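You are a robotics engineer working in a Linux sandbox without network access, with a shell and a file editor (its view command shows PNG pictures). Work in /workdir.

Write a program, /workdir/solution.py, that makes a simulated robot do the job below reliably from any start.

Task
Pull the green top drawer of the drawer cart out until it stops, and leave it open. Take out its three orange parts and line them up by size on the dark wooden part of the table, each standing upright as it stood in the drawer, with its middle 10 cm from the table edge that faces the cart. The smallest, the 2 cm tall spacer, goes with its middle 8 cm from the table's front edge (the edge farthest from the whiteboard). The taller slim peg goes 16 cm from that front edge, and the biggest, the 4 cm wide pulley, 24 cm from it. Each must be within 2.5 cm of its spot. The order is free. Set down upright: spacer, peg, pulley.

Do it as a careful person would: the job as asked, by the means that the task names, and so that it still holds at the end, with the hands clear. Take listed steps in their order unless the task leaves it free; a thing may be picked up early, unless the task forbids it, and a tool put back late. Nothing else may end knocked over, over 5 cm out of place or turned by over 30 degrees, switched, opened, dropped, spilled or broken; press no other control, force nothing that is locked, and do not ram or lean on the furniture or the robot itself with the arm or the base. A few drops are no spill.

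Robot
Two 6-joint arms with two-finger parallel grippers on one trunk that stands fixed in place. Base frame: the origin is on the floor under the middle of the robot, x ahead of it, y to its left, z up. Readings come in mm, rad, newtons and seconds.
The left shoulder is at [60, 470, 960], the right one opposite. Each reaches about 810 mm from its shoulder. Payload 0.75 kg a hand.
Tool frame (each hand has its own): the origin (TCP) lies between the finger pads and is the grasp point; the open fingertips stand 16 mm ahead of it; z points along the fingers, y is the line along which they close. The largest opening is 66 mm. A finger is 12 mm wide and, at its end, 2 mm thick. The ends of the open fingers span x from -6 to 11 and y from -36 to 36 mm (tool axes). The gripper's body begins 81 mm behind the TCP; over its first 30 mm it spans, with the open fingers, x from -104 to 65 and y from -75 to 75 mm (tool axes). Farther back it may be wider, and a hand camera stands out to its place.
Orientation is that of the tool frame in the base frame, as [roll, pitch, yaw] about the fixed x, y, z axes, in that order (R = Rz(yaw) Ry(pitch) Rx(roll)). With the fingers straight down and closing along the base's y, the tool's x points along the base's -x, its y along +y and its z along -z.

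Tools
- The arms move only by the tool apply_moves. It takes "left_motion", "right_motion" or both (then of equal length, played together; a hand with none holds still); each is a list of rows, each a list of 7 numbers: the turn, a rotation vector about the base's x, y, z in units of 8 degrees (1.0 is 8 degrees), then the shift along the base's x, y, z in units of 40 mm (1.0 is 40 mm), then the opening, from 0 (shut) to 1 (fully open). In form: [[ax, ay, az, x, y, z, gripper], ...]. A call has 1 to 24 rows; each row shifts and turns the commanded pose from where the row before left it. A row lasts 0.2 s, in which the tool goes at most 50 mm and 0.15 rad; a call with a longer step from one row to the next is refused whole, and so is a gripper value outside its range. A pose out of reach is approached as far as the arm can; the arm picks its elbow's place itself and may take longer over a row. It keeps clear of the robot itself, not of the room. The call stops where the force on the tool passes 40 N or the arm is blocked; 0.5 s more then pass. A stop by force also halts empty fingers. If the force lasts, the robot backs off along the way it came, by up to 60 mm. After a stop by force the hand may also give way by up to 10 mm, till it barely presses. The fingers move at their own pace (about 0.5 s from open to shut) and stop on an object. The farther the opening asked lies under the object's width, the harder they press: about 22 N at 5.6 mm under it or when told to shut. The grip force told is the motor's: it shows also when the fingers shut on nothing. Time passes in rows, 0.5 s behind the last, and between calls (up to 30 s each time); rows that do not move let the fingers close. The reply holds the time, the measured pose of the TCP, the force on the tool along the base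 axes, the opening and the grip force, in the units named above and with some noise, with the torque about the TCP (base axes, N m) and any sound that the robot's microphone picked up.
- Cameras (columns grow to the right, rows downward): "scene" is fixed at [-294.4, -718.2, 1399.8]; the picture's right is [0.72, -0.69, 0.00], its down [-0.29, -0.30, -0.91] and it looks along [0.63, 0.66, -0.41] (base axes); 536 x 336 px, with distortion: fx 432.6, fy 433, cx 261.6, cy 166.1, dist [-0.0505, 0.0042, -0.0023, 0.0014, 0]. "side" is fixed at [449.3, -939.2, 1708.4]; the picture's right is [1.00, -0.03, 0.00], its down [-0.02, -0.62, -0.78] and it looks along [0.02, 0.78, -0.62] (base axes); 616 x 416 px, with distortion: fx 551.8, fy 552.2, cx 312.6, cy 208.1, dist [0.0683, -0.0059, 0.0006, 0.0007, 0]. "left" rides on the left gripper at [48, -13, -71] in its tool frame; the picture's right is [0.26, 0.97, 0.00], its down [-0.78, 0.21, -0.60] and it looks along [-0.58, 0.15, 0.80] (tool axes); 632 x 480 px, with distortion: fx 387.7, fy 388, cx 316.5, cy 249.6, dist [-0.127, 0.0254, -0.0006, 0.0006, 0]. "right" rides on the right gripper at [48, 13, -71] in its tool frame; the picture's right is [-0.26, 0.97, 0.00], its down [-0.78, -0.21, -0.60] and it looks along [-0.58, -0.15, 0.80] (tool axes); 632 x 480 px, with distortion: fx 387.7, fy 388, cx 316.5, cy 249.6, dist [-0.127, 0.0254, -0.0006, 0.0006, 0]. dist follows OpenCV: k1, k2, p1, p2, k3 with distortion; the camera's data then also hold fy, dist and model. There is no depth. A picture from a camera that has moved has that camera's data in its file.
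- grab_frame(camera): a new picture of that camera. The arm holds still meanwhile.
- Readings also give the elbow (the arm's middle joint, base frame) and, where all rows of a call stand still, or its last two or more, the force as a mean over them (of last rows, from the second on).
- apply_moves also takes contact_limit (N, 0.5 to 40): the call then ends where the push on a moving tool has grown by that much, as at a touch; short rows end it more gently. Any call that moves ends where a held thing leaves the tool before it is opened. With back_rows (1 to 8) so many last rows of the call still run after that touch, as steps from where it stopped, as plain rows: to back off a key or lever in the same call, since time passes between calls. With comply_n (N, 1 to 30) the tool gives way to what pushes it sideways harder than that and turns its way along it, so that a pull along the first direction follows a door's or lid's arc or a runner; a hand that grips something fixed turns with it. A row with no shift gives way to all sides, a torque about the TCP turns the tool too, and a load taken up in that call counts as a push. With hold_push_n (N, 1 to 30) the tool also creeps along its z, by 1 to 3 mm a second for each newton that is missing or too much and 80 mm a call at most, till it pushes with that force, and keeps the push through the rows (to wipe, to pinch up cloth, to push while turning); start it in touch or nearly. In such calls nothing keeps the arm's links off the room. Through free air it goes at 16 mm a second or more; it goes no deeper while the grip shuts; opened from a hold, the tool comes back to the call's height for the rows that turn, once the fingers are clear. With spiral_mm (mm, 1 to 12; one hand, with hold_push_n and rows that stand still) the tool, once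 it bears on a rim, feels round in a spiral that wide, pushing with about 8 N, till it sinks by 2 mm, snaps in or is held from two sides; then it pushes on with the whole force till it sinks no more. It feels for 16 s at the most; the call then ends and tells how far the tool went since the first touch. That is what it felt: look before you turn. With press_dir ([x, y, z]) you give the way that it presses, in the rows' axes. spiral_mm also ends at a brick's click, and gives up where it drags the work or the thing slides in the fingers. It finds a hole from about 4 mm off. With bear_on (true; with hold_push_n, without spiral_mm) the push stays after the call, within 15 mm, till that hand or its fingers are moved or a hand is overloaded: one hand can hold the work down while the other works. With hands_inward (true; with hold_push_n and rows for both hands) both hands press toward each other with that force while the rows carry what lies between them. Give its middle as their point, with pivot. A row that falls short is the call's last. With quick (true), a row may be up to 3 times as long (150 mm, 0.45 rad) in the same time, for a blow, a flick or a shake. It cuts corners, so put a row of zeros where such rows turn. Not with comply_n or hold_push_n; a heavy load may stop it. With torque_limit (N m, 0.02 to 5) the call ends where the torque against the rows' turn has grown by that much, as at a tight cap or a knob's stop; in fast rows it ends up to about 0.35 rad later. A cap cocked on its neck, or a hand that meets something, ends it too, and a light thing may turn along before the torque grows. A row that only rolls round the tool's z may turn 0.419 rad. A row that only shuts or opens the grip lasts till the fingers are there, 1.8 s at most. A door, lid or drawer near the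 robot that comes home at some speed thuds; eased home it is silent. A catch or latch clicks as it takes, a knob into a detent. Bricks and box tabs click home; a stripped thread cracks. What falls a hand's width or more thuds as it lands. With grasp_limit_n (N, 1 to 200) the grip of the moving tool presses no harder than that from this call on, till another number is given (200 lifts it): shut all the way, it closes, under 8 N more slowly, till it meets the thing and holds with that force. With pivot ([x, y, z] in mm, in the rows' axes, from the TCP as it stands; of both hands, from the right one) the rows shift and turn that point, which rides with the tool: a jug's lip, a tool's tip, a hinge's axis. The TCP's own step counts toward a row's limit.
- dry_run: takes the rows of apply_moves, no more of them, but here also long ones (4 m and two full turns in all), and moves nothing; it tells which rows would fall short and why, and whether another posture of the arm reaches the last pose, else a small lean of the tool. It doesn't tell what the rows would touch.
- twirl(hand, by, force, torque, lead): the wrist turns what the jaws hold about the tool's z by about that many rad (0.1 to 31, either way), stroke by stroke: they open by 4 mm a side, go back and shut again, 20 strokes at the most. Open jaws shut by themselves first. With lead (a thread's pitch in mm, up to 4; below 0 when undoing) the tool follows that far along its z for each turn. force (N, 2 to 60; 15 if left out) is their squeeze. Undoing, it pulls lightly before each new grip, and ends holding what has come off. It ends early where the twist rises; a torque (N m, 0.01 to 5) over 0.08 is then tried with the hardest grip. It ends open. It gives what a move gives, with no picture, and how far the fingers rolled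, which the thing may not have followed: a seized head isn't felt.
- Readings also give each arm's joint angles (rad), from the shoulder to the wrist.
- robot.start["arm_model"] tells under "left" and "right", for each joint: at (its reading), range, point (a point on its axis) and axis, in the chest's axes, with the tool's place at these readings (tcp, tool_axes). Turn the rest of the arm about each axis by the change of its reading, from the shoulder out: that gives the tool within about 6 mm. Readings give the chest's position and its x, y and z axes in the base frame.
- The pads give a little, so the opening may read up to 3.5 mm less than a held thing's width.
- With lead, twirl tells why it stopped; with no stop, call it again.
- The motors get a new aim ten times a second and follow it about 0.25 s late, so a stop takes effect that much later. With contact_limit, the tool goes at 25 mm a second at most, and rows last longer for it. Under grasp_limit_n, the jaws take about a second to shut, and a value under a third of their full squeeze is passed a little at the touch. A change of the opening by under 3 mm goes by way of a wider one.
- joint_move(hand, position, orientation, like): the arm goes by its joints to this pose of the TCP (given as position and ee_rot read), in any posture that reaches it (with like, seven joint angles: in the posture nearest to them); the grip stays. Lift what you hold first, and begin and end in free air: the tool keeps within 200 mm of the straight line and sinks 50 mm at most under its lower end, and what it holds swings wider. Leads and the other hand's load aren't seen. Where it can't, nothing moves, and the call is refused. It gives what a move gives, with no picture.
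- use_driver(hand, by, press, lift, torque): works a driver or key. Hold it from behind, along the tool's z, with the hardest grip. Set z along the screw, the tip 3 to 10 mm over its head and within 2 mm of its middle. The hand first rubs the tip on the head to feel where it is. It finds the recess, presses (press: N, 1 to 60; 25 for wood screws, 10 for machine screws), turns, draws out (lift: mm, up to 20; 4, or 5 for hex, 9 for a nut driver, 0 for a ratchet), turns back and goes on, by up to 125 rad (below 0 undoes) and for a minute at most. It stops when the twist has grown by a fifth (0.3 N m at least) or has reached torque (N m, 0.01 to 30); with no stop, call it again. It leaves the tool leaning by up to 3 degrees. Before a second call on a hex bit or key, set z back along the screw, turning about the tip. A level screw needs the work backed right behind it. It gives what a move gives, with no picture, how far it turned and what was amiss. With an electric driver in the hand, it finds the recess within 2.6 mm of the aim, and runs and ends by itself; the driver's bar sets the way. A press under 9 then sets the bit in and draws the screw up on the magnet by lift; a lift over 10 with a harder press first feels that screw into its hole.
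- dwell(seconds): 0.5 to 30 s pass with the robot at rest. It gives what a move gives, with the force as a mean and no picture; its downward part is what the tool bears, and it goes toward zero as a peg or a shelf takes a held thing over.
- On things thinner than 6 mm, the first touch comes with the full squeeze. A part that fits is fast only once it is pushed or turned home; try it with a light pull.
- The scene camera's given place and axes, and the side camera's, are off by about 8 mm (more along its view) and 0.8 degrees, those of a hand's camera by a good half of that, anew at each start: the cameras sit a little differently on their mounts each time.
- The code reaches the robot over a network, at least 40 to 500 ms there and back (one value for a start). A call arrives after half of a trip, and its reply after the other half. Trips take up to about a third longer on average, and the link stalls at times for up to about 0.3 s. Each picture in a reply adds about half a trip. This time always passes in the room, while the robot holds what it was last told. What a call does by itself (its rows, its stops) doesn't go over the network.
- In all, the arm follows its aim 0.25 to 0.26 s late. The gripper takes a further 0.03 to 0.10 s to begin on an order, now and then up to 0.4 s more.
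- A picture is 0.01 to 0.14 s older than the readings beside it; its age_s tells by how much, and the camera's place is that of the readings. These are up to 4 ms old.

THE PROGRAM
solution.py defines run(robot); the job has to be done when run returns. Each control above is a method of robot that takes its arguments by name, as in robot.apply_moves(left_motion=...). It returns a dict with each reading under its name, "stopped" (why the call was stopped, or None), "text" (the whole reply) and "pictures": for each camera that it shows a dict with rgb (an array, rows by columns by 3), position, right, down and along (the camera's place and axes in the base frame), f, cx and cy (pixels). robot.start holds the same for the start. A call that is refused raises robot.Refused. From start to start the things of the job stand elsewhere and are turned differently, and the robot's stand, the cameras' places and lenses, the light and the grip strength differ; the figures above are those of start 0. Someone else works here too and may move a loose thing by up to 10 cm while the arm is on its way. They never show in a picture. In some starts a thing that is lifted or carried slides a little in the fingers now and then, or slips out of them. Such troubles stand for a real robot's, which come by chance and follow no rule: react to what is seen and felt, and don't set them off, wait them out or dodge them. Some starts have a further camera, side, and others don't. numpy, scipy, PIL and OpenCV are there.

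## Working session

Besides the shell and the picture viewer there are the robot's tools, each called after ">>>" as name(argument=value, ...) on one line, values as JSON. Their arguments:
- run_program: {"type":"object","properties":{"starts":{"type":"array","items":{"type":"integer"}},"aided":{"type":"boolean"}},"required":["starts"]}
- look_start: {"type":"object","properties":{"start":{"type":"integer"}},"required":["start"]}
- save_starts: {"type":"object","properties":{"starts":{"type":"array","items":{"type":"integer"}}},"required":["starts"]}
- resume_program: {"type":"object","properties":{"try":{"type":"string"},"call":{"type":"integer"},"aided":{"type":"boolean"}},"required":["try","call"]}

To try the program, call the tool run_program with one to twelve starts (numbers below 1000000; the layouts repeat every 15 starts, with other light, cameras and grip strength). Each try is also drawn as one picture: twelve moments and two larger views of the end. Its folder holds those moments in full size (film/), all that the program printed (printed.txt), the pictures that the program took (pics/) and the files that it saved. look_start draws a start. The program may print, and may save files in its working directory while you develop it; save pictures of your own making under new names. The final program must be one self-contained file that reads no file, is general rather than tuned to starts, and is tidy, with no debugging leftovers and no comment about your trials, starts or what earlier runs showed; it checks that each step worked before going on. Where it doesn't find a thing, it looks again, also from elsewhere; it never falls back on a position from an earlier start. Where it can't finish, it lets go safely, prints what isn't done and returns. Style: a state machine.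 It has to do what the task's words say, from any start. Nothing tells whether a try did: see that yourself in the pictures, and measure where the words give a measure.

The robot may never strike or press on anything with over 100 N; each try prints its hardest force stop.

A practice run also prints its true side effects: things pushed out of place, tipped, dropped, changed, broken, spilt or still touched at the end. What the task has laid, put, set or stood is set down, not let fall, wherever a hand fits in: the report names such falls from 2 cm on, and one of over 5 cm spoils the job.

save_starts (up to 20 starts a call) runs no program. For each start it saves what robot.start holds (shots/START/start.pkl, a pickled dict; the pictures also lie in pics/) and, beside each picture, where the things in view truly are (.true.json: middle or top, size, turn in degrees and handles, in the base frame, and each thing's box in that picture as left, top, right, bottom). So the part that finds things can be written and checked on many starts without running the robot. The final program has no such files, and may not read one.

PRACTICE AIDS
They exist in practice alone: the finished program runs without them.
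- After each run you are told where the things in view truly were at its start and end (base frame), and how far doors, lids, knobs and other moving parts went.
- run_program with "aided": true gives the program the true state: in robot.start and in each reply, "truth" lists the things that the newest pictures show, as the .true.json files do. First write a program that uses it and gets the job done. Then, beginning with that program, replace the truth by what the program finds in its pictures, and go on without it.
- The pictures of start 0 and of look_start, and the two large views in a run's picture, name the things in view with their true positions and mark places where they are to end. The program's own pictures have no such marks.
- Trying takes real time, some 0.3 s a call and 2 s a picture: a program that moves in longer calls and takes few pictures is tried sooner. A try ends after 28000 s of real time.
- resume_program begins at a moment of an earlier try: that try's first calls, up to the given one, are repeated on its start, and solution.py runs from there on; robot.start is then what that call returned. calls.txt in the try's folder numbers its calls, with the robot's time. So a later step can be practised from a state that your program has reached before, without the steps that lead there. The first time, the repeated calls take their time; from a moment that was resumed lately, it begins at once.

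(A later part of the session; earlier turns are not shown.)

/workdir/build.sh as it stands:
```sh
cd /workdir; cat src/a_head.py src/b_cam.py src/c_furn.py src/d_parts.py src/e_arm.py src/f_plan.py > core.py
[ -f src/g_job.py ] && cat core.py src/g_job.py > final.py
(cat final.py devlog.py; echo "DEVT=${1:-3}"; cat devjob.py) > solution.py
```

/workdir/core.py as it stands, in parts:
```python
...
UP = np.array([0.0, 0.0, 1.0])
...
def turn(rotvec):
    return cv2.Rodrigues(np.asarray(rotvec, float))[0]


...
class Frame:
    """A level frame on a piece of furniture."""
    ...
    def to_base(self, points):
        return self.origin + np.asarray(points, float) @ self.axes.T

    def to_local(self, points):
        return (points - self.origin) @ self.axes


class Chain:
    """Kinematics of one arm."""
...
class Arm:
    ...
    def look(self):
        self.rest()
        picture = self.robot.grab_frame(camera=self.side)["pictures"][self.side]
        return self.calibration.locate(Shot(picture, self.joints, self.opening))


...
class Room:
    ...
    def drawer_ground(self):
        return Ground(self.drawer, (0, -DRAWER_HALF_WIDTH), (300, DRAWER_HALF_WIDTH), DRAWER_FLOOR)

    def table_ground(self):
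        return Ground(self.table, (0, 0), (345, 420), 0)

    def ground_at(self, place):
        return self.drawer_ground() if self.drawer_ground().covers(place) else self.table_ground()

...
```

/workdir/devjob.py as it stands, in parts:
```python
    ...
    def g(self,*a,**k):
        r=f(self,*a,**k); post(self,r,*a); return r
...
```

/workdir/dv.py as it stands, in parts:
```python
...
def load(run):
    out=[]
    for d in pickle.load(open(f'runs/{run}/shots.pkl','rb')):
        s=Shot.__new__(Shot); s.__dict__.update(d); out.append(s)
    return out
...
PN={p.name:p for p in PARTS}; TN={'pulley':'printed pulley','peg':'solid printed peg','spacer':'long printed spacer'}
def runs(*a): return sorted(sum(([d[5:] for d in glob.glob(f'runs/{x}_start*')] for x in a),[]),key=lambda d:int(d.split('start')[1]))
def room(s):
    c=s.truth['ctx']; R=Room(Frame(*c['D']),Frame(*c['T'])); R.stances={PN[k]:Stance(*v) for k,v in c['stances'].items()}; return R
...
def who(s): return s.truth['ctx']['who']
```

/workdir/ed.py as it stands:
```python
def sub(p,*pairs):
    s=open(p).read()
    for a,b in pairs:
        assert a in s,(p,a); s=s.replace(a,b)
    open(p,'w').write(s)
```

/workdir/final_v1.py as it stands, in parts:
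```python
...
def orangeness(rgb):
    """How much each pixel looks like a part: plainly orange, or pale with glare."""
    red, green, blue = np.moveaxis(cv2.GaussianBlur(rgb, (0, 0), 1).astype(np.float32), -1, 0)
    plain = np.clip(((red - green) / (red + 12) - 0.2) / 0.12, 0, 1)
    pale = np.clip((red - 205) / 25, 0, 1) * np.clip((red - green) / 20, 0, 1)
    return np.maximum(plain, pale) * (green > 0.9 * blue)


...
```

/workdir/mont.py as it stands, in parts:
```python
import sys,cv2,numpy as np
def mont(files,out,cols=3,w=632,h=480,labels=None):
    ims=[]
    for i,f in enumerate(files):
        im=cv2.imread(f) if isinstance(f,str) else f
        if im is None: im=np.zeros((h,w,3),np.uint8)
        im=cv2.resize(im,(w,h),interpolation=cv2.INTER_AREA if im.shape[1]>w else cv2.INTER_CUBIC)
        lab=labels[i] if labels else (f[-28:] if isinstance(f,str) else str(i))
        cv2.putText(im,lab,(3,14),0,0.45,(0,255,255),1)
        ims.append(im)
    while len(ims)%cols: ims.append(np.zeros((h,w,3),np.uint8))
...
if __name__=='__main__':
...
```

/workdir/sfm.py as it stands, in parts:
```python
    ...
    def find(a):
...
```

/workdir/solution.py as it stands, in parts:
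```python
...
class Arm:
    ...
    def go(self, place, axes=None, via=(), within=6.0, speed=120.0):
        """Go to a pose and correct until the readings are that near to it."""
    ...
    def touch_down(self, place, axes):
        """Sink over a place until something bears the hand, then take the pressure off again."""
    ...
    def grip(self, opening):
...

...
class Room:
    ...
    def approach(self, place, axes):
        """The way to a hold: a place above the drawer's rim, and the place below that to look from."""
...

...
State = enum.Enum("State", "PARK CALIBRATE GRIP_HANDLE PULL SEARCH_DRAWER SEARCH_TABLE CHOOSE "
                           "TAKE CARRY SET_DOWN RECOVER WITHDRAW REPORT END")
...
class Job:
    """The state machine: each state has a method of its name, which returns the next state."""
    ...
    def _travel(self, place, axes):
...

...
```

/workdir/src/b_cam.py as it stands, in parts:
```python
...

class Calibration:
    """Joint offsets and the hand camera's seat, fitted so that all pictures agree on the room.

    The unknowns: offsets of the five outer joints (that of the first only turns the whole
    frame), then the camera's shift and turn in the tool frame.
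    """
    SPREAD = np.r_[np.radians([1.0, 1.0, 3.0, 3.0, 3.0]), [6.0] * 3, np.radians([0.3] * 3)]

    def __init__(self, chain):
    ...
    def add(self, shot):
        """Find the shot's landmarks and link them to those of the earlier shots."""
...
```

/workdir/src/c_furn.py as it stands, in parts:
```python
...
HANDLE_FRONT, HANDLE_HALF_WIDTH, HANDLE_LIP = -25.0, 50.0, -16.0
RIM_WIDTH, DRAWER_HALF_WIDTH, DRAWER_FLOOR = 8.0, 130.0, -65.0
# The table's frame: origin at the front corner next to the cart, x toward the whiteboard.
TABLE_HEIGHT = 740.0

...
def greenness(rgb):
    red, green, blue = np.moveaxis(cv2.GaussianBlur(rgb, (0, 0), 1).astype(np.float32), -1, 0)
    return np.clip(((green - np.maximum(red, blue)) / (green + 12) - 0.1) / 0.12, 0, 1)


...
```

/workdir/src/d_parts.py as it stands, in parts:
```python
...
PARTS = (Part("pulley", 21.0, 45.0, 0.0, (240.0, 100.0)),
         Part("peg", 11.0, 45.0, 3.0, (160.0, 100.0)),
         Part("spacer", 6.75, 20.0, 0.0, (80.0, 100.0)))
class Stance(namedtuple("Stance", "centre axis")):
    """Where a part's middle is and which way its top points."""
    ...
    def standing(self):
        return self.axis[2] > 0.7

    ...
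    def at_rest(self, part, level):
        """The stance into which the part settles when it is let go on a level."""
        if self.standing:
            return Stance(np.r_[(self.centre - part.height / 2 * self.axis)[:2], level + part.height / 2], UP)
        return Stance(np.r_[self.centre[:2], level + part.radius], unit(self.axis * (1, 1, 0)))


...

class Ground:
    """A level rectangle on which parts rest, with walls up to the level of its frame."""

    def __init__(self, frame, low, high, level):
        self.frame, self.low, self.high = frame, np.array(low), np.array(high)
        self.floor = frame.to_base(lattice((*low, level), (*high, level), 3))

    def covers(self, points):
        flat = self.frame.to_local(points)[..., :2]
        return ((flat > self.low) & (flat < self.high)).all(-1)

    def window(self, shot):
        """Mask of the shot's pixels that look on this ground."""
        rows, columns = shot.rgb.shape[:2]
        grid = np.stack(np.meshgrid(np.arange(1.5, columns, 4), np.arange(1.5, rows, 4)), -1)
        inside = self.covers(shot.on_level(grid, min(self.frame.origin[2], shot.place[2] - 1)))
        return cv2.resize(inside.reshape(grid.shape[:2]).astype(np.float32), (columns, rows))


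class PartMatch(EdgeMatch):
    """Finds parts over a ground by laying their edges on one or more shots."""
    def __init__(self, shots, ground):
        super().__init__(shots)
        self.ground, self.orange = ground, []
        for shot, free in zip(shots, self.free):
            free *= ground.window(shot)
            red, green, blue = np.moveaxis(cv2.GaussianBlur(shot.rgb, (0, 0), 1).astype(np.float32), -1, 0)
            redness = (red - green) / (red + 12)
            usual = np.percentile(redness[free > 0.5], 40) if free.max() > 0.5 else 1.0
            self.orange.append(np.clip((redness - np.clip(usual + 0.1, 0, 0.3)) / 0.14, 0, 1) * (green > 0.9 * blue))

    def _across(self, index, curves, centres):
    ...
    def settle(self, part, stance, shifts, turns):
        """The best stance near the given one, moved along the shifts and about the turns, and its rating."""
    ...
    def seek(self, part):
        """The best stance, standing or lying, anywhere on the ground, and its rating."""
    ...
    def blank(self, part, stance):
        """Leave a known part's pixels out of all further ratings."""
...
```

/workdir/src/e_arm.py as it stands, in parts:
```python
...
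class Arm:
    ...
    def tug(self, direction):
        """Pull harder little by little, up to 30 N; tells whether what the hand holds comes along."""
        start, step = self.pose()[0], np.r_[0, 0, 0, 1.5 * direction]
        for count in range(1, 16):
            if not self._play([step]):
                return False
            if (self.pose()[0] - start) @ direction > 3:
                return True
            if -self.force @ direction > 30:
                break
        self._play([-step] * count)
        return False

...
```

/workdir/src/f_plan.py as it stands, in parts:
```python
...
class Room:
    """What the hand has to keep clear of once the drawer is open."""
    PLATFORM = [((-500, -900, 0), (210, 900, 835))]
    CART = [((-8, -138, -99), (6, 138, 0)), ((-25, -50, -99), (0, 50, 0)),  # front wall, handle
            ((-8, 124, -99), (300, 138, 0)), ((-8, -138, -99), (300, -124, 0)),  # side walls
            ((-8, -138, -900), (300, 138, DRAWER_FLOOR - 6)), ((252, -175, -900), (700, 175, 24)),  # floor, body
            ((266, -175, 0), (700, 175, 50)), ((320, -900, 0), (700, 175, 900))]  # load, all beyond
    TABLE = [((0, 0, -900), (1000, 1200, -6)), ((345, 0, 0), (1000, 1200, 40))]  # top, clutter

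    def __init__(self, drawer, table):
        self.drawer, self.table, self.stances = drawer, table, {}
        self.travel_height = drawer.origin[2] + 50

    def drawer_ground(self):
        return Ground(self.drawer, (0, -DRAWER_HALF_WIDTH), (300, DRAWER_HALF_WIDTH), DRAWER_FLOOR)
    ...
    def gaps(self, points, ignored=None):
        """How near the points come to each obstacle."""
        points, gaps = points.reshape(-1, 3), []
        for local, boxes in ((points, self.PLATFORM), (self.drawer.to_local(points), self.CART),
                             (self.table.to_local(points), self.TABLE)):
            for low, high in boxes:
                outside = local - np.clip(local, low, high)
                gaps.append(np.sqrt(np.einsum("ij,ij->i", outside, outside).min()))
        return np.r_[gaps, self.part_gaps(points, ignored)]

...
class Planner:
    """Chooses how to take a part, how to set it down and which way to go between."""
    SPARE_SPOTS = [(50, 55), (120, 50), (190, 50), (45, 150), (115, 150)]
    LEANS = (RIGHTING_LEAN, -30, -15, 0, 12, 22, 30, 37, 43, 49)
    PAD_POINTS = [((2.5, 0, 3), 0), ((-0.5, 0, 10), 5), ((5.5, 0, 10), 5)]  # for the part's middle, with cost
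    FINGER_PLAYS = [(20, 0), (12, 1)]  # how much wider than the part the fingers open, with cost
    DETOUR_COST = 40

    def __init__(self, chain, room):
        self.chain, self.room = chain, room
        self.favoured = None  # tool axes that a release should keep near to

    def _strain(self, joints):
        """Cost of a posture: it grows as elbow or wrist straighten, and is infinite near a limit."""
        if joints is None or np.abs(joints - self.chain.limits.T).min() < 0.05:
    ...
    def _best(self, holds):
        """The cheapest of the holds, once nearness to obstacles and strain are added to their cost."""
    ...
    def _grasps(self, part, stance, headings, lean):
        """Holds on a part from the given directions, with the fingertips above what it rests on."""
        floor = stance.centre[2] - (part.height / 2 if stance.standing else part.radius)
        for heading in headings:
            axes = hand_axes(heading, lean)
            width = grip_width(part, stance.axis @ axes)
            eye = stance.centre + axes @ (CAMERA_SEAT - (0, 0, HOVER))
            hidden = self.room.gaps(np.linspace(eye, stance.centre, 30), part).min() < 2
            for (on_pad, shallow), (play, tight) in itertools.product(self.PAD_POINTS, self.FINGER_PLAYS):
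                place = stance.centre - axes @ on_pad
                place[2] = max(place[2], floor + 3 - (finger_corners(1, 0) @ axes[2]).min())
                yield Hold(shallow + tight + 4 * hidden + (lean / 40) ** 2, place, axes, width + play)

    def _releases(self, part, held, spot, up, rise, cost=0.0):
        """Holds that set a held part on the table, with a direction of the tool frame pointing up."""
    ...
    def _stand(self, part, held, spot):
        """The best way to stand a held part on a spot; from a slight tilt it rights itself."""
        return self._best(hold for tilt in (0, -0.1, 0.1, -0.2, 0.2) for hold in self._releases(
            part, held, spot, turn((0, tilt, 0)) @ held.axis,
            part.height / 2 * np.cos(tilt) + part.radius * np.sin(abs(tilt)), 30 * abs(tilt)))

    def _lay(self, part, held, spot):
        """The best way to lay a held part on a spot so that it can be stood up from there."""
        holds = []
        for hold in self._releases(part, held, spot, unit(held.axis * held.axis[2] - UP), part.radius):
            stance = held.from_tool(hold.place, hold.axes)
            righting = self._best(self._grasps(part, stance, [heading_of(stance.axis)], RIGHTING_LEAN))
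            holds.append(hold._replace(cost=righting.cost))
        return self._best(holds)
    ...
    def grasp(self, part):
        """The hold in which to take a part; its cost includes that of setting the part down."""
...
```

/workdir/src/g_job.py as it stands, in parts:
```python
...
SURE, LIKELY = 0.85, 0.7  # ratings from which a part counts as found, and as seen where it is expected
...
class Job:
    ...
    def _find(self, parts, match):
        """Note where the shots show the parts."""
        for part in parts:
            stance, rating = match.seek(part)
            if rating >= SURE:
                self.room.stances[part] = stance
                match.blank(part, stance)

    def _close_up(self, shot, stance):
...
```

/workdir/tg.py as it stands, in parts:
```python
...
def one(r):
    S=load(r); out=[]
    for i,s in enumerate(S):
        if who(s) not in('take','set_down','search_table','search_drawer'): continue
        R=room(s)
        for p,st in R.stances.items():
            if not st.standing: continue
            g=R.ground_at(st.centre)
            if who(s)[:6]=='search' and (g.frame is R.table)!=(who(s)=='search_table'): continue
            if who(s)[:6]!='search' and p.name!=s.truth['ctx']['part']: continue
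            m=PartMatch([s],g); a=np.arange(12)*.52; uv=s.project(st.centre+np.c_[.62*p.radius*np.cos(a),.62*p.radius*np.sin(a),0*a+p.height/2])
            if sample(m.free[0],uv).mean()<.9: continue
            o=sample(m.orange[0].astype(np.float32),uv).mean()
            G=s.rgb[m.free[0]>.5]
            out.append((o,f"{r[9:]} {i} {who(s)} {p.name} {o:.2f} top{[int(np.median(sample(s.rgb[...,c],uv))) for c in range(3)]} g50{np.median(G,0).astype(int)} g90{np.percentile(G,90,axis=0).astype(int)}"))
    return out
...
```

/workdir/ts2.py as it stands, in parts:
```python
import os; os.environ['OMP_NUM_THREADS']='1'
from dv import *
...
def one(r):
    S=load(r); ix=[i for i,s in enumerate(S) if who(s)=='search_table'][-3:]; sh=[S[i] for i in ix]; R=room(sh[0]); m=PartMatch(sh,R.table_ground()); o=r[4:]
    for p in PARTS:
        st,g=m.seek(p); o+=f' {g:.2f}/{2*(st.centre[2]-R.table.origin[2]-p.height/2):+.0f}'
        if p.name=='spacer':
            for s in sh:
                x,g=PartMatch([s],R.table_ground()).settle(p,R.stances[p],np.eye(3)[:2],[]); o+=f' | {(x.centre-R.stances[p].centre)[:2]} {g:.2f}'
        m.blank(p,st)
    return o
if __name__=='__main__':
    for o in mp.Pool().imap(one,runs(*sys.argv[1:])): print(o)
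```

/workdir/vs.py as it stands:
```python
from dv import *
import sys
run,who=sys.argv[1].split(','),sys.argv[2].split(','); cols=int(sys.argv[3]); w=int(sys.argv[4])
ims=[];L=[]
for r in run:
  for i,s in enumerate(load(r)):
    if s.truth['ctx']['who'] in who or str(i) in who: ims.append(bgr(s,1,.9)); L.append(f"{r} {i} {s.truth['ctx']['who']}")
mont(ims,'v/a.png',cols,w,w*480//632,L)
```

```bash
cd /workdir && cat > ts.py <<'E'
import os; os.environ['OMP_NUM_THREADS']='1'
from dv import *
import itertools, multiprocessing as mp
def one(r):
  S=load(r); true=[];false=[];marg=[];dz=[];look=[]; out=set()
  for w,G in itertools.groupby(S,who):
    G=list(G)
    if w.startswith('search'):
      for G in [G[i:i+3] for i in range(0,len(G),3)]:
        R=room(G[0]); g=R.table_ground() if w=='search_table' else R.drawer_ground(); M=PartMatch(G,g); res=[]
        f=M.settle; M.settle=lambda *a:(res.append(f(*a)),res[-1])[1]
        for p in PARTS:
            res.clear(); st,q=M.seek(p); tag=f'{r[9:]}.{S.index(G[0])}{w[7]}{p.name[:3]}'
            if (p not in out)==(w=='search_drawer'):
                true.append((q,tag)); marg.append((res[0][1]-max(x[1] for x in res[1:]),tag)); M.blank(p,st); dz.append((abs(2*(st.centre[2]-p.height/2-g.floor[0,2])),tag))
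            else: false.append((q,tag))
    if w in('take','set_down'):
        s=G[0]; R=room(s if w=='take' else S[-1]); p=PN[s.truth['ctx']['part']]
        if w=='set_down': out.add(p)
        st=R.stances[p]; M=PartMatch([s],R.ground_at(st.centre))
        for q,x in room(s).stances.items():
            if q is not p: M.blank(q,x)
        n,q=M.settle(p,st,np.eye(3)[:2],[]); look.append((q,f'{r[9:]}.{S.index(s)}{p.name[:3]}'))
  return true,marg,look,false,dz
if __name__=='__main__':
  A=mp.Pool().map(one,runs(*sys.argv[1:]))
  for i,n in enumerate('true margin look false dz'.split()):
    v=sorted(sum((a[i] for a in A),[]),reverse=i>2); print(n,f'med {v[len(v)//2][0]:.2f}:',*[f'{a:.2f}@{b}' for a,b in v[:6]])
E
python3 ts.py 010 013; python3 - <<'E'
from ed import sub
sub('src/d_parts.py',('''        self.ground, self.orange = ground, []
        for shot, free in zip(shots, self.free):
            free *= ground.window(shot)
            red, green, blue = np.moveaxis(cv2.GaussianBlur(shot.rgb, (0, 0), 1).astype(np.float32), -1, 0)
            redness = (red - green) / (red + 12)
            usual = np.percentile(redness[free > 0.5], 40) if free.max() > 0.5 else 1.0
            self.orange.append(np.clip((redness - np.clip(usual + 0.1, 0, 0.3)) / 0.14, 0, 1) * (green > 0.9 * blue))
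''','''        self.ground = ground
        self.free = [free * ground.window(shot) for shot, free in zip(shots, self.free)]
        self.orange = [orangeness(shot.rgb, free >= free.max() / 2) for shot, free in zip(shots, self.free)]
'''),('''class Ground:''','''def orangeness(rgb, on_ground):
    """How much more orange than the ground each pixel is; pale glare next to orange counts too."""
    red, green, blue = channels(rgb)
    redness = (red - green) / (red + 12)
    usual = np.clip(np.percentile(redness[on_ground], 40) + 0.1, 0, 0.3)
    orange = ramp(redness, usual, 0.14) * (green > 0.9 * blue)
    glare = ramp(red, 1.1 * np.percentile(red[on_ground], 90), 20) * ramp((red - blue) / (red + 12), 0.14, 0.08)
    return np.maximum(orange, glare * (red >= green) * cv2.dilate(orange, np.ones((21, 21))))


class Ground:'''))
sub('src/c_furn.py',('''    red, green, blue = np.moveaxis(cv2.GaussianBlur(rgb, (0, 0), 1).astype(np.float32), -1, 0)
    return np.clip(((green - np.maximum(red, blue)) / (green + 12) - 0.1) / 0.12, 0, 1)
''','''    red, green, blue = channels(rgb)
    return ramp((green - np.maximum(red, blue)) / (green + 12), 0.1, 0.12)
'''))
sub('src/b_cam.py',('''class Calibration:''','''def channels(rgb):
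    return np.moveaxis(cv2.GaussianBlur(rgb, (0, 0), 1).astype(np.float32), -1, 0)


def ramp(values, start, width):
    """A soft threshold, from 0 to 1."""
    return np.clip((values - start) / width, 0, 1)


class Calibration:'''))
E
sh build.sh 6; python3 ts.py 010 013; python3 ts2.py 014 | sed 's/  */ /g' | grep "start8\|start10"
```

```text
true med 1.21: 0.96@22.16dpeg 0.97@23.22dpeg 0.98@23.16dpeg 1.01@23.22dpeg 1.01@23.16dpeg 1.02@22.20dpeg
margin med 0.35: 0.13@20.16dspa 0.13@20.22dspa 0.16@20.28dspa 0.16@23.16dspa 0.17@31.28dspa 0.17@34.28dspa
look med 1.10: 0.79@23.27peg 0.81@29.33spa 0.81@23.27peg 0.87@30.27peg 0.88@23.25peg 0.90@27.27peg
false med 0.31: 0.79@33.28dpeg 0.73@24.28dpeg 0.73@21.28dpeg 0.68@20.28dpeg 0.64@26.28dpeg 0.62@23.34dpeg
dz med 1.00: 4.80@22.16dpeg 4.40@28.16dspa 4.40@22.16dspa 3.80@27.16dspa 3.60@28.28dspa 3.20@24.16dspa
true med 1.23: 0.94@22.16dpeg 0.99@23.22dpeg 1.00@23.16dpeg 1.03@23.16dpeg 1.03@23.22dpeg 1.04@22.20dpeg
margin med 0.36: 0.17@31.28dspa 0.17@23.16dspa 0.17@34.28dspa 0.17@34.16dspa 0.18@20.16dspa 0.18@27.16dspa
look med 1.11: 0.89@23.25peg 0.90@23.27peg 0.91@23.27peg 0.94@23.25peg 0.96@22.29peg 0.99@29.21pul
false med 0.30: 0.79@33.28dpeg 0.75@21.28dpeg 0.72@24.28dpeg 0.64@26.28dpeg 0.63@23.28dpeg 0.62@22.26dpul
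dz med 1.00: 6.00@22.16dpeg 4.60@22.16dspa 4.40@28.16dspa 4.20@27.16dpeg 3.80@27.16dspa 3.60@28.28dspa
start8 1.20/+1 1.15/+1 1.15/-3 | [0. 0.] 0.00 | [0.6 2.8] 1.16 | [-1. 2.] 1.08
start10 1.21/+1 1.15/+1 1.23/+0 | [0. 0.] 0.00 | [1.4 2.4] 1.26 | [1. 1.4] 1.16
```

```bash
cd /workdir && python3 - <<'E'
from ed import sub
sub('src/g_job.py',('''        """Note where the shots show the parts."""
        for part in parts:
            stance, rating = match.seek(part)
            if rating >= SURE:
                self.room.stances[part] = stance
                match.blank(part, stance)
''','''        """Note where the shots show the parts, the clearest first."""
        if parts:
            part, stance, rating = max(((part, *match.seek(part)) for part in parts), key=lambda find: find[2])
            if rating >= SURE:
                self.room.stances[part] = stance
                match.blank(part, stance)
                self._find([other for other in parts if other is not part], match)
'''))
sub('src/d_parts.py',('return self.axis[2] > 0.7','return abs(self.axis[2]) > 0.7'),
('''            return Stance(np.r_[(self.centre - part.height / 2 * self.axis)[:2], level + part.height / 2], UP)
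''','''            foot = self.centre - part.height / 2 * np.sign(self.axis[2]) * self.axis
            return Stance(np.r_[foot[:2], level + part.height / 2], UP)
'''))
sub('src/f_plan.py',('''        """The best way to stand a held part on a spot; from a slight tilt it rights itself."""
        return self._best(hold for tilt in (0, -0.1, 0.1, -0.2, 0.2) for hold in self._releases(
            part, held, spot, turn((0, tilt, 0)) @ held.axis,
            part.height / 2 * np.cos(tilt) + part.radius * np.sin(abs(tilt)), 30 * abs(tilt)))
''','''        """The best way to stand a held part on a spot; from a slight tilt it rights itself.

        Once a part without a bevel has fallen over, its two ends cannot be told apart.
        """
        holds = []
        for top, tilt in itertools.product((1,) if part.bevel else (1, -1), (0, -0.1, 0.1, -0.2, 0.2)):
            up = top * turn((0, tilt, 0)) @ held.axis
            if up[2] < 0.3:
                rise = part.height / 2 * np.cos(tilt) + part.radius * np.sin(abs(tilt))
                holds += self._releases(part, held, spot, up, rise, 30 * abs(tilt))
        return self._best(holds)
'''))
sub('src/e_arm.py',('up to 30 N;','to about 30 N;'),('-self.force @ direction > 30','-self.force @ direction > 27'))
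E
sh build.sh 6; cat > tm.py <<'E'
import os; os.environ['OMP_NUM_THREADS']='1'; os.environ['OPENBLAS_NUM_THREADS']='1'
from dv import *
import multiprocessing as mp
ch=Chain(pickle.load(open('shots/0/start.pkl','rb')),'right')
def one(a):
    (cx,cy),k,x,y=a; p=PARTS[k]
    R=Room(Frame([cx-393,cy,852],0),Frame([cx-542,cy+180,740],0))
    for q in PARTS[:k]: R.stances[q]=Stance(R.table.to_base([*q.spot,q.height/2]),UP)
    R.stances[p]=Stance(R.drawer.to_base([x,y,p.height/2-65]),UP)
    return Planner(ch,R).grasp(p).cost
if __name__=='__main__':
    P=mp.Pool()
    for c in eval(sys.argv[1]):
        for k in eval(sys.argv[2]):
            xs,ys=eval(sys.argv[3])[k]
            v=np.reshape(P.map(one,[(c,k,x,y) for x in xs for y in ys],1),(len(xs),-1))
            print(c,PARTS[k].name,' | '.join(f'x{x}: '+' '.join('--' if a==np.inf else f'{a:.0f}' for a in r) for x,r in zip(xs,v)),flush=True)
E
python3 layouts.py | python3 -c "
import sys,numpy as np
A=[eval(l.split(' ',1)[1]) for l in sys.stdin]
for k in (1,2,3): print([(int(a[k][0]-a[0][0]+159),int(a[k][1]-a[0][1])) for a in A if a[k]])"
time python3 tm.py "[(815,-200),(815,-300),(865,-250)]" "[0,1,2]" "[((90,180),(-50,30,103)),((22,28,40,110),(-114,-105,-90,0)),((18,28,40),(40,90,105,116))]"
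```

```text
[(114, 58), (143, 14), (145, -31), (139, 24), (126, 77), (141, 96), (101, 49), (107, 71), (142, 83), (109, -11), (164, 46)]
[(55, 11), (66, -47), (67, -63), (97, -89), (100, -92), (107, -65), (80, -52), (28, -7), (38, 14), (84, 12), (106, -109), (96, -59), (88, -112), (108, -58), (69, 3)]
[(36, 53), (33, 99), (66, 70), (38, 87), (75, 77), (44, 83), (79, 85), (52, 51)]
(815, -200) pulley x90: 11 7 9 | x180: 6 7 13
(815, -200) peg x22: -- -- -- 12 | x28: -- -- 20 10 | x40: -- 21 14 6 | x110: 12 7 5 4
(815, -200) spacer x18: 15 -- -- -- | x28: 8 17 24 -- | x40: 7 8 17 --
(815, -300) pulley x90: 4 3 4 | x180: 3 3 11
(815, -300) peg x22: -- -- 31 8 | x28: -- -- 17 5 | x40: -- 20 11 4 | x110: 11 5 3 3
(815, -300) spacer x18: 14 35 -- -- | x28: 6 17 24 -- | x40: 5 8 17 --
(865, -250) pulley x90: 10 6 8 | x180: 5 6 13
(865, -250) peg x22: -- -- -- 10 | x28: -- -- 24 9 | x40: -- 22 16 7 | x110: 12 6 4 4
(865, -250) spacer x18: 19 -- -- -- | x28: 8 18 29 -- | x40: 7 11 17 --
real	2m23.622s
user	4m31.090s
sys	0m0.145s
```

```bash
cd /workdir && python3 - <<'E'
from ed import sub
sub('src/f_plan.py',('''    CART = [((-8, -138, -99), (6, 138, 0)), ((-25, -50, -99), (0, 50, 0)),  # front wall, handle
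            ((-8, 124, -99), (300, 138, 0)), ((-8, -138, -99), (300, -124, 0)),  # side walls
            ((-8, -138, -900), (300, 138, DRAWER_FLOOR - 6)), ((252, -175, -900), (700, 175, 24)),  # floor, body
''','''    CART = [((-12, -142, -99), (1, 142, 0)), ((-27, -52, -99), (0, 52, 0)),  # front wall, handle
            ((-12, 129, -99), (300, 142, 0)), ((-12, -142, -99), (300, -129, 0)),  # side walls
            ((-16, -146, -900), (300, 146, DRAWER_FLOOR - 6)), ((250, -183, -900), (700, 183, 24)),  # floor, body
'''),('''        points, gaps = points.reshape(-1, 3), []
        for local, boxes in ((points, self.PLATFORM), (self.drawer.to_local(points), self.CART),
                             (self.table.to_local(points), self.TABLE)):
''','''        points, gaps = points.reshape(-1, 3), []
        x, y, z = self.drawer.to_local(points).T
        inset = WALL_INSET * np.clip(z / DRAWER_FLOOR, 0, 1)
        as_if_plumb = np.c_[x - inset, y + np.sign(y) * inset, z]
        for local, boxes in ((points, self.PLATFORM), (as_if_plumb, self.CART),
                             (self.table.to_local(points), self.TABLE)):
'''),('''    PAD_POINTS = [((2.5, 0, 3), 0), ((-0.5, 0, 10), 5), ((5.5, 0, 10), 5)]  # for the part's middle, with cost
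    FINGER_PLAYS = [(20, 0), (12, 1)]  # how much wider than the part the fingers open, with cost
''','''    # Where the part's middle sits in the tool frame, and how much wider the fingers open; each with its cost.
    SEATS = [((2.5, 0, 3), 0), ((-0.5, 0, 10), 5), ((5.5, 0, 10), 5), ((2.5, 0, 20), 20)]
    FINGER_PLAYS = [(20, 0), (12, 1), (7, 10)]
'''),('''            for (on_pad, shallow), (play, tight) in itertools.product(self.PAD_POINTS, self.FINGER_PLAYS):
                place = stance.centre - axes @ on_pad
''','''            for (seat, shallow), (play, tight) in itertools.product(seats, self.FINGER_PLAYS):
                place = stance.centre - axes @ seat
'''),('''        floor = stance.centre[2] - (part.height / 2 if stance.standing else part.radius)
''','''        rise = part.height / 2 if stance.standing else part.radius
        floor = stance.centre[2] - rise
        seats = self.SEATS if rise > 20 else self.SEATS[:-1]
'''))
sub('src/c_furn.py',('RIM_WIDTH, DRAWER_HALF_WIDTH, DRAWER_FLOOR = 8.0, 130.0, -65.0\n','RIM_WIDTH, DRAWER_HALF_WIDTH, DRAWER_FLOOR = 8.0, 130.0, -65.0\nWALL_INSET = 8.0  # by which the walls slope inward from the rim to the floor\n'))
E
sh build.sh 6; time python3 tm.py "[(815,-200),(815,-300),(865,-250)]" "[1,2]" "[((90,180),(-50,30,103)),((22,28,40),(-112,-105,-90)),((18,28,40),(90,105,114))]"; python3 tp.py | sed 's/q\[[^]]*\]//g; s/  */ /g' | cut -c1-170
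```

```text
(815, -200) peg x22: -- 61 21 | x28: 62 38 18 | x40: 33 17 11
(815, -200) spacer x18: 39 -- -- | x28: 16 30 -- | x40: 8 16 41
(815, -300) peg x22: -- 54 19 | x28: 55 35 15 | x40: 31 15 8
(815, -300) spacer x18: 38 -- -- | x28: 16 30 -- | x40: 7 16 41
(865, -250) peg x22: -- 68 25 | x28: 65 39 18 | x40: 33 17 12
(865, -250) spacer x18: 39 -- -- | x28: 18 30 -- | x40: 9 16 41
0 [0, 1, 2] | c8 h105 l43 o62 > c2 h36 l43 o58 | c5 h105 l22 o42 > c1 h48 l22 o38 | c7 h180 l12 o34 > c2 h48 l12 o30 17s; 
1 [0, 1, 2] | c4 h-30 l30 o62 > c1 h36 l30 o58 | c4 h-90 l22 o42 > c1 h24 l22 o38 | c15 h135 l30 o26 > c2 h96 l30 o30 11s; 
2 [0, 1, 2] | c4 h-45 l30 o62 > c1 h36 l30 o58 | c4 h-90 l22 o42 > c1 h24 l22 o38 | c4 h90 l12 o34 > c2 h36 l12 o30 8s; 
3 [0, 1, 2] | c4 h75 l30 o62 > c1 h36 l30 o58 | c4 h-75 l22 o42 > c1 h24 l22 o38 | c8 h135 l30 o34 > c2 h-0 l30 o30 8s; 
4 [0, 1, 2] | c9 h60 l43 o62 > c5 h48 l43 o58 | c5 h-75 l30 o42 > c1 h60 l30 o38 | c6 h120 l22 o34 > c2 h36 l22 o30 7s; 
5 [0, 1, 2] | c4 h90 l30 o62 > c1 h36 l30 o58 | c3 h-45 l22 o42 > c1 h24 l22 o38 | c6 h120 l22 o34 > c2 h12 l22 o30 6s; 
6 [0, 1, 2] | c5 h90 l30 o62 > c1 h36 l30 o58 | c4 h-75 l22 o42 > c1 h24 l22 o38 | c4 h90 l12 o34 > c2 h36 l12 o30 9s; 
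7 [0, 1, 2] | c4 h105 l30 o62 > c1 h36 l30 o58 | c6 h-0 l-15 o42 > c2 h-156 l-15 o38 | c6 h120 l22 o34 > c2 h12 l22 o30 8s; 
8 [0, 1, 2] | c4 h75 l22 o62 > c1 h36 l22 o58 | c4 h-0 l-15 o42 > c1 h168 l-15 o38 | c6 h135 l22 o34 > c2 h-0 l22 o30 8s; 
9 [0, 1, 2] | c4 h90 l22 o62 > c1 h36 l22 o58 | c3 h75 l12 o42 > c1 h36 l12 o38 | c4 h90 l12 o34 > c2 h12 l12 o30 7s; 
10 [0, 1, 2] | c8 h90 l43 o62 > c5 h48 l43 o58 | c10 h-90 l22 o42 > c1 h60 l22 o38 | c6 h120 l22 o34 > c2 h36 l22 o30 11s; 
11 [0, 1, 2] | c9 h105 l43 o62 > c5 h48 l43 o58 | c4 h-45 l30 o42 > c1 h60 l30 o38 | c6 h120 l22 o34 > c2 h36 l22 o30 11s; 
12 [0, 1, 2] | c4 h-45 l30 o62 > c1 h36 l30 o58 | c10 h-90 l12 o42 > c1 h48 l12 o38 | c6 h120 l22 o34 > c2 h12 l22 o30 9s; 
13 [0, 1, 2] | c4 h45 l30 o62 > c1 h36 l30 o58 | c3 h-45 l22 o42 > c1 h24 l22 o38 | c6 h120 l22 o34 > c2 h12 l22 o30 8s; 
14 [0, 1, 2] | c4 h60 l22 o62 > c1 h36 l22 o58 | c3 h90 l12 o42 > c1 h36 l12 o38 | c4 h-0 l-0 o34 > c2 h12 l-0 o30 7s; 
real	2m16.163s
user	4m6.862s
sys	0m0.149s
```

```bash
cd /workdir && cat > devcorner.py <<'E'

_carry=Job.carry; _DONE=set()
def carry(self):
    p,room,a,P=self.part,self.room,self.arm,self.planner
    if p in _DONE: return _carry(self)
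    _DONE.add(p); P.favoured=None
    x0,y0,dx,dy={'pulley':(205,-100,-3,2),'peg':(26,-109,2,2),'spacer':(24,108,2,-2)}[p.name]
    for k in range(30):
        c=room.drawer.to_base([x0+k*dx,y0+k*dy,p.height/2-65]); l=room.table.to_local(c)
        h=P._best([h._replace(opening=2*p.radius+6) for h in P._releases(p,self.held,l[:2],self.held.axis,l[2])])
        if h.cost<np.inf: break
    top,hov=room.approach(h.place,h.axes); self._travel(top,h.axes); a.go(hov,h.axes,within=3); a.go(h.place-18*h.axes[:,2],h.axes,within=1.5,speed=30); a.go(h.place+5*UP,h.axes,within=1.5,speed=30); a.touch_down(h.place,h.axes)
    self.held=None; a.grip(h.opening); a.go(hov,h.axes,speed=40); a.go(top,h.axes); print('staged',p.name,x0+k*dx,y0+k*dy)
    return State.SEARCH_DRAWER
Job.carry=carry
E
sh build.sh 5; cat devcorner.py >> solution.py; python3 -c "import solution"
```

```text
(no output)
```

>>> run_program(starts=[15,4,14], aided=true)

```text
start 15: the program ran to its end; ended at 717 s after 362 calls; force stops 0; side effects: none; picture: runs/015_start15/film.png
truly, at the start (base frame, mm): green cart drawer middle [865.0, -250.0, 800.0], slid to 26.0 (shut 0.0, open 260.0); long printed spacer middle [742.0, -197.0, 797.0], turned 56.0 degrees; work table top [812.0, 540.0, 740.0], turned -90.0 degrees; solid printed peg middle [761.0, -239.0, 809.0], turned -68.0 degrees; printed pulley middle [820.0, -192.0, 809.0], turned -92.0 degrees; heat shrink pack middle [767.0, -290.0, 872.0], turned -90.0 degrees; sticky note block middle [703.0, -175.0, 727.0], turned -82.0 degrees
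truly, at the end (base frame, mm): green cart drawer middle [631.0, -250.0, 800.0], slid to 260.0 (shut 0.0, open 260.0); long printed spacer middle [405.0, 30.0, 750.0], turned -150.0 degrees; work table top [812.0, 540.0, 740.0], turned -90.0 degrees; solid printed peg middle [487.0, 31.0, 762.0], turned -160.0 degrees; printed pulley middle [567.0, 31.0, 762.0], turned -173.0 degrees
truly, parts that move: green cart drawer slides from 0 (shut) to 260 (open) mm: 26 at the start, 26 to 260 on the way, 260 at the end; upper maroon cart drawer slides from 0 (shut) to 260 (open) mm: 112 at the start, 112 to 112 on the way, 112 at the end; block three brass insert slides from 0 (shut) to 4 (open) mm: 0 at the start, 0 to 0 on the way, 0 at the end; lower maroon cart drawer slides from 0 (shut) to 260 (open) mm: 60 at the start, 60 to 60 on the way, 60 at the end; orange cart drawer slides from 0 (shut) to 260 (open) mm: 0 at the start, 0 to 0 on the way, 0 at the end; yellow cart drawer slides from 0 (shut) to 260 (open) mm: 0 at the start, 0 to 0 on the way, 0 at the end
staged pulley 196 -94
staged peg 36 -99
staged spacer 38 94
Done.

start 4: the program ran to its end; ended at 714 s after 331 calls; force stops 0; side effects: none; picture: runs/015_start4/film.png
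truly, at the start (base frame, mm): green cart drawer middle [815.0, -200.0, 800.0], slid to 26.0 (shut 0.0, open 260.0); work table top [763.0, 590.0, 740.0], turned -90.0 degrees; solid printed peg middle [756.0, -292.0, 809.0], turned 64.0 degrees; printed pulley middle [795.0, -176.0, 809.0], turned 54.0 degrees; heat shrink pack middle [717.0, -240.0, 872.0], turned -90.0 degrees; voltage converter board middle [657.0, 176.0, 748.0], turned 118.0 degrees; sticky note block middle [653.0, -125.0, 727.0], turned -82.0 degrees; bus adapter board middle [662.0, 230.0, 746.0], turned -29.0 degrees
truly, at the end (base frame, mm): green cart drawer middle [581.0, -200.0, 800.0], slid to 260.0 (shut 0.0, open 260.0); work table top [763.0, 590.0, 740.0], turned -90.0 degrees; solid printed peg middle [433.0, 80.0, 762.0], turned 165.0 degrees; printed pulley middle [515.0, 81.0, 762.0], turned 30.0 degrees; heat shrink pack middle [717.0, -240.0, 872.0], turned -90.0 degrees; block three brass insert middle [550.0, 570.0, 757.0], slid to 0.0 (shut 0.0, open 4.0); printed mount block middle [550.0, 570.0, 748.0], turned -87.0 degrees; signal wire middle [594.0, 384.0, 741.0]; signal wire middle [596.0, 386.0, 741.0]
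truly, parts that move: green cart drawer slides from 0 (shut) to 260 (open) mm: 26 at the start, 26 to 260 on the way, 260 at the end; block three brass insert slides from 0 (shut) to 4 (open) mm: 0 at the start, 0 to 0 on the way, 0 at the end; upper maroon cart drawer slides from 0 (shut) to 260 (open) mm: 112 at the start, 112 to 112 on the way, 112 at the end; lower maroon cart drawer slides from 0 (shut) to 260 (open) mm: 60 at the start, 60 to 60 on the way, 60 at the end; orange cart drawer slides from 0 (shut) to 260 (open) mm: 0 at the start, 0 to 0 on the way, 0 at the end; yellow cart drawer slides from 0 (shut) to 260 (open) mm: 0 at the start, 0 to 0 on the way, 0 at the end
staged pulley 199 -96
staged peg 34 -101
staged spacer 38 94
Done.

start 14: the program ran to its end; ended at 706 s after 348 calls; force stops 0; side effects: none; picture: runs/015_start14/film.png
truly, at the start (base frame, mm): green cart drawer middle [815.0, -300.0, 800.0], slid to 26.0 (shut 0.0, open 260.0); long printed spacer middle [708.0, -249.0, 797.0], turned -98.0 degrees; work table top [762.0, 490.0, 740.0], turned -90.0 degrees; solid printed peg middle [725.0, -297.0, 809.0], turned 151.0 degrees; heat shrink pack middle [717.0, -340.0, 872.0], turned -90.0 degrees; sticky note block middle [653.0, -225.0, 727.0], turned -82.0 degrees; voltage converter board middle [657.0, 76.0, 748.0], turned 118.0 degrees; bus adapter board middle [662.0, 130.0, 746.0], turned -29.0 degrees; bus adapter board middle [661.0, 180.0, 746.0], turned 164.0 degrees; sanding sheet pack middle [825.0, -255.0, 879.0], turned 180.0 degrees; upper maroon cart drawer middle [729.0, -300.0, 715.0], slid to 112.0 (shut 0.0, open 260.0); signal wire middle [594.0, 284.0, 741.0]; signal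 wire middle [596.0, 286.0, 741.0]
truly, at the end (base frame, mm): green cart drawer middle [582.0, -300.0, 800.0], slid to 258.7 (shut 0.0, open 260.0); long printed spacer middle [358.0, -19.0, 750.0], turned 95.0 degrees; work table top [762.0, 490.0, 740.0], turned -90.0 degrees; solid printed peg middle [435.0, -21.0, 762.0], turned 70.0 degrees; printed pulley middle [517.0, -19.0, 762.0], turned 147.0 degrees; printed mount block middle [550.0, 470.0, 748.0], turned -87.0 degrees; block two brass insert middle [550.0, 535.0, 757.0], slid to 0.0 (shut 0.0, open 4.0); printed mount block middle [550.0, 535.0, 748.0], turned -95.0 degrees; heat shrink pack middle [717.0, -340.0, 872.0], turned -90.0 degrees
truly, parts that move: green cart drawer slides from 0 (shut) to 260 (open) mm: 26 at the start, 26 to 260 on the way, 258.7 at the end; upper maroon cart drawer slides from 0 (shut) to 260 (open) mm: 112 at the start, 112 to 112 on the way, 112 at the end; block two brass insert slides from 0 (shut) to 4 (open) mm: 0 at the start, 0 to 0 on the way, 0 at the end; lower maroon cart drawer slides from 0 (shut) to 260 (open) mm: 60 at the start, 60 to 60 on the way, 60 at the end; block three brass insert slides from 0 (shut) to 4 (open) mm: 0 at the start, 0 to 0 on the way, 0 at the end; orange cart drawer slides from 0 (shut) to 260 (open) mm: 0 at the start, 0 to 0 on the way, 0 at the end; yellow cart drawer slides from 0 (shut) to 260 (open) mm: 0 at the start, 0 to 0 on the way, 0 at the end
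staged pulley 199 -96
staged peg 40 -95
staged spacer 40 92
TAKE: the spacer is not where it is expected
Done.
```

```bash
cd /workdir && grep "tug" runs/015_start14/spy.txt | tail -3 | cut -c1-120; grep -A4 "tug" runs/015_start14/spy.txt | tail -4 | cut -c1-130; grep -B14 "not where" runs/015_start14/spy.txt | grep -E "^#|grab" | cut -c1-120; python3 -c "
from dv import *
S=load('015_start14'); l=None
for i,s in enumerate(S):
    t={k:v for k,v in s.truth['green cart drawer'].items() if k not in('box','size','handles','name','boxes','pixels')}
    if str(t)[:200]!=l: l=str(t)[:200]; print(i,who(s),l)
" | head -8; grep -h "^# grasp" runs/015_start*/spy.txt | awk '{print $3,$4,$5,$6,$7}' | tr '\n' ';'
```

```text
70 128.3 tug<pull<g 1r [-1.5 -0.   0. ]  p[408.9, -293.8, 845.6] F[22.5, 7.0, -2.2] o27.0/33.1 q[ 34.9   9.7 128.9 -44.5
71 129.2 tug<pull<g 1r [-1.5 -0.   0. ]  p[408.8, -293.8, 845.6] F[26.9, 9.6, -1.4] o27.0/32.9 q[ 35.    9.7 129.  -45.1
72 131.2 tug<pull<g 6r [9.  0.1 0. ]  p[409.1, -293.9, 845.7] F[-1.4, -5.7, 0.2] o27.0/33.0 q[ 34.7   9.7 128.8 -43.7  2
73 132.6 grip<g<pull<g 2r [0. 0. 0.]  p[408.6, -294.0, 845.4] F[-3.8, -4.3, -1.3] o45.9/0.1 q[ 34.7   9.8 128.8 -43.2  23.2 -20.1]
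# grip (46,) tcp [ 405.3 -294.7  843.9]
74 134.0 go<pull<g 3r [-34.   -2.   65.8]  p[379.0, -295.8, 907.6] F[10.3, 7.8, -3.7] o45.9/0.1 q[ 38.2  -3.2 130.3 -33.2  33.7 -2
# -> SEARCH_DRAWER tcp [ 375.1 -295.7  905.5]
# settle peg [ 738.3 -395.9  808.9] [0.08, -1.0, 0.0] 0.93
# settle peg [ 718.7 -395.9  815.3] [-0.62, 0.78, 0.0] 0.69
# -> CHOOSE tcp [ 552.  -359.4  994.2] D [ 421.  -296.   851.9] 0.43 T [ 270.3 -117.5  738. ] 0.54
# grasp pulley c13.5 h120 l-40 o62 [ 616.3 -381.4  813.6]
# grasp spacer c7.8 h135 l30 o34 [ 459.4 -203.7  808.6]
# -> TAKE tcp [ 552.  -359.4  994.2]
# grip (33.5,) tcp [ 474.5 -222.6  901.1]
237 look<look2<g<g<take grab_frame shot37
# TRUE spacer [479.0, -263.0, 797.0] 0 shot 37
# settle spacer [ 454.7 -201.2  803.2] [0.0, 0.0, 1.0] 0.17
0 calibrate {'centre': [815.0, -300.0, 800.0], 'moves': 'slides', 'axis': [-1.0, 0.0, 0.0], 'now': 26.0, 'shut_open': [0.0, 260.0]}
16 search_drawer {'centre': [581.0, -300.0, 800.0], 'moves': 'slides', 'axis': [-1.0, 0.0, 0.0], 'now': 260.0, 'shut_open': [0.0, 260.0]}
34 search_drawer {'centre': [582.0, -300.0, 800.0], 'moves': 'slides', 'axis': [-1.0, 0.0, 0.0], 'now': 258.6, 'shut_open': [0.0, 260.0]}
51 carry {'centre': [582.0, -300.0, 800.0], 'moves': 'slides', 'axis': [-1.0, 0.0, 0.0], 'now': 258.7, 'shut_open': [0.0, 260.0]}
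pulley c3.7 h75 l22 o62;pulley c12.5 h-60 l37 o62;peg c3.1 h90 l12 o42;pulley c13.1 h-60 l37 o62;peg c9.6 h60 l-30 o34;pulley c13.5 h120 l-40 o62;spacer c4.4 h-0 l-0 o34;pulley c13.5 h120 l-40 o62;spacer c7.8 h135 l30 o34;pulley c12.7 h120 l-40 o62;spacer c4.3 h-0 l-0 o34;pulley c14.9 h-60 l30 o54;pulley c9.0 h105 l43 o62;pulley c13.9 h-60 l43 o62;peg c4.7 h105 l22 o42;pulley c13.3 h-60 l43 o62;peg c16.1 h60 l-30 o34;spacer c7.3 h180 l12 o34;pulley c13.3 h-60 l43 o62;peg c16.1 h60 l-30 o34;spacer c12.3 h135 l30 o26;pulley c13.6 h-60 l43 o62;peg c16.4 h60 l-30 o34;peg c16.3 h60 l-30 o34;pulley c9.0 h60 l43 o62;pulley c17.3 h-60 l43 o54;peg c5.0 h-75 l30 o42;pulley c17.1 h-60 l43 o54;peg c19.7 h-120 l37 o34;spacer c10.2 h90 l12 o34;pulley c17.2 h-60 l43 o54;peg c19.8 h-120 l37 o34;spacer c10.6 h135 l30 o26;pulley c17.1 h-60 l43 o54;peg c19.6 h60 l-30 o34;peg c20.1 h-120 l37 o34;
```

```bash
cd /workdir && sed -n '/shot33$/,/shot34$/p' runs/015_start14/spy.txt | grep -v "^#\|rest<" | sed 's/ q\[.*//' | cut -c1-130; python3 vs.py 015_start14 33,35,36,37 4 380
```

```text
202 look<look2<g<g<take grab_frame shot33
203 406.8 go<take<g 4r [  0.2  -2.5 -31.8]  p[476.4, -248.6, 825.6] F[3.2, 3.1, 6.0] o34.0/0.0
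204 408.4 go<take<g 4r [  0.    1.1 -20. ]  p[477.0, -247.9, 805.7] F[2.3, 2.1, 5.8] o34.0/0.1
205 409.7 grip<g<take<g 2r [0. 0. 0.]  p[476.9, -248.9, 804.6] F[-1.4, -1.8, 5.8] o12.6/32.8
206 411.8 go<take<g 7r [  5.6   3.9 114.1]  p[479.1, -246.9, 896.7] F[-1.1, -0.9, -8.4] o12.6/32.9
207 416.0 go<_travel<carry 15r [ -9.7  18.2 -11.1]  p[473.4, -228.3, 904.4] F[-14.6, -8.8, -2.4] o12.6/33.2
208 419.8 go<_travel<carry 15r [-8.9 19.6 -0. ]  p[462.4, -208.2, 903.7] F[-15.3, -9.9, -2.8] o12.6/33.3
209 421.1 go<carry 3r [ -3.5  -0.8 -51.7]  p[460.7, -208.7, 856.8] F[2.6, 2.0, 4.7] o12.6/33.1
210 423.2 go<carry 6r [ -0.1   2.  -33.5]  p[460.5, -206.5, 822.4] F[1.5, 0.2, 5.2] o12.6/33.0
211 424.6 go<carry 3r [  1.3  -1.1 -12.2]  p[460.3, -207.3, 809.0] F[-1.6, -0.5, 4.4] o12.6/32.2
212 425.6 go<carry 1r [ 5.6  2.6 16.3]  p[462.2, -207.2, 808.9] F[5.1, 5.1, -3.9] o12.6/33.2
213 426.6 go<carry 1r [-1.8  0.6  1.3]  p[462.3, -207.2, 809.4] F[13.5, 8.8, -6.2] o12.6/33.0
214 427.8 touch_down<carry 2r [ -4.2  -1.8 -19. ]  p[461.6, -206.5, 807.8] F[0.7, -0.4, 3.4] o12.6/33.1
215 429.0 touch_down<carry 2r [ 2.6  1.4 -1. ]  p[461.9, -206.6, 805.1] F[-12.1, -9.6, 2.6] o12.6/33.3
216 430.1 touch_down<carry 2r [-3.1 -2.  -7.1]  p[462.3, -204.6, 804.3] F[8.7, 5.4, 12.8] o12.6/32.8
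217 431.3 touch_down<carry 2r [-0.5 -2.7 -3.9]  p[462.6, -204.5, 804.2] F[7.3, 6.9, 15.2] o12.6/33.4
218 432.3 touch_down<carry 1r [0.  0.  8.8]  p[462.3, -205.0, 804.4] F[5.8, 4.6, 5.3] o12.6/33.3
219 434.1 grip<g<carry 2r [0. 0. 0.]  p[462.7, -206.3, 804.5] F[1.5, 0.2, 0.9] o19.2/0.1
220 436.2 go<carry 7r [ 4.4  3.6 69.1]  p[459.8, -208.8, 853.0] F[-1.1, -0.1, -8.5] o19.2/0.0
221 437.4 go<carry 2r [ 0.7  1.4 47.7]  p[463.3, -205.4, 899.7] F[-2.2, -1.2, -8.7] o19.2/0.1
staged spacer 40 92
222 439.1 grip<g<_look_from<search_drawer 2r [0. 0. 0.]  p[463.6, -205.1, 901.7] F[-0.8, -1.0, -6.9] o65.9/0.1
223 444.1 go<_travel<_look_from 20r [ 17.8 -24.3  45.6]  p[480.5, -227.8, 946.9] F[-1.1, -1.6, -8.0] o65.9/0.1
224 449.0 go<_travel<_look_from 20r [ 16.8 -22.9  45.6]  p[500.0, -249.7, 992.3] F[6.6, 3.4, -4.0] o65.9/0.1
226 look<look2<g<g<_look_from grab_frame shot34
```

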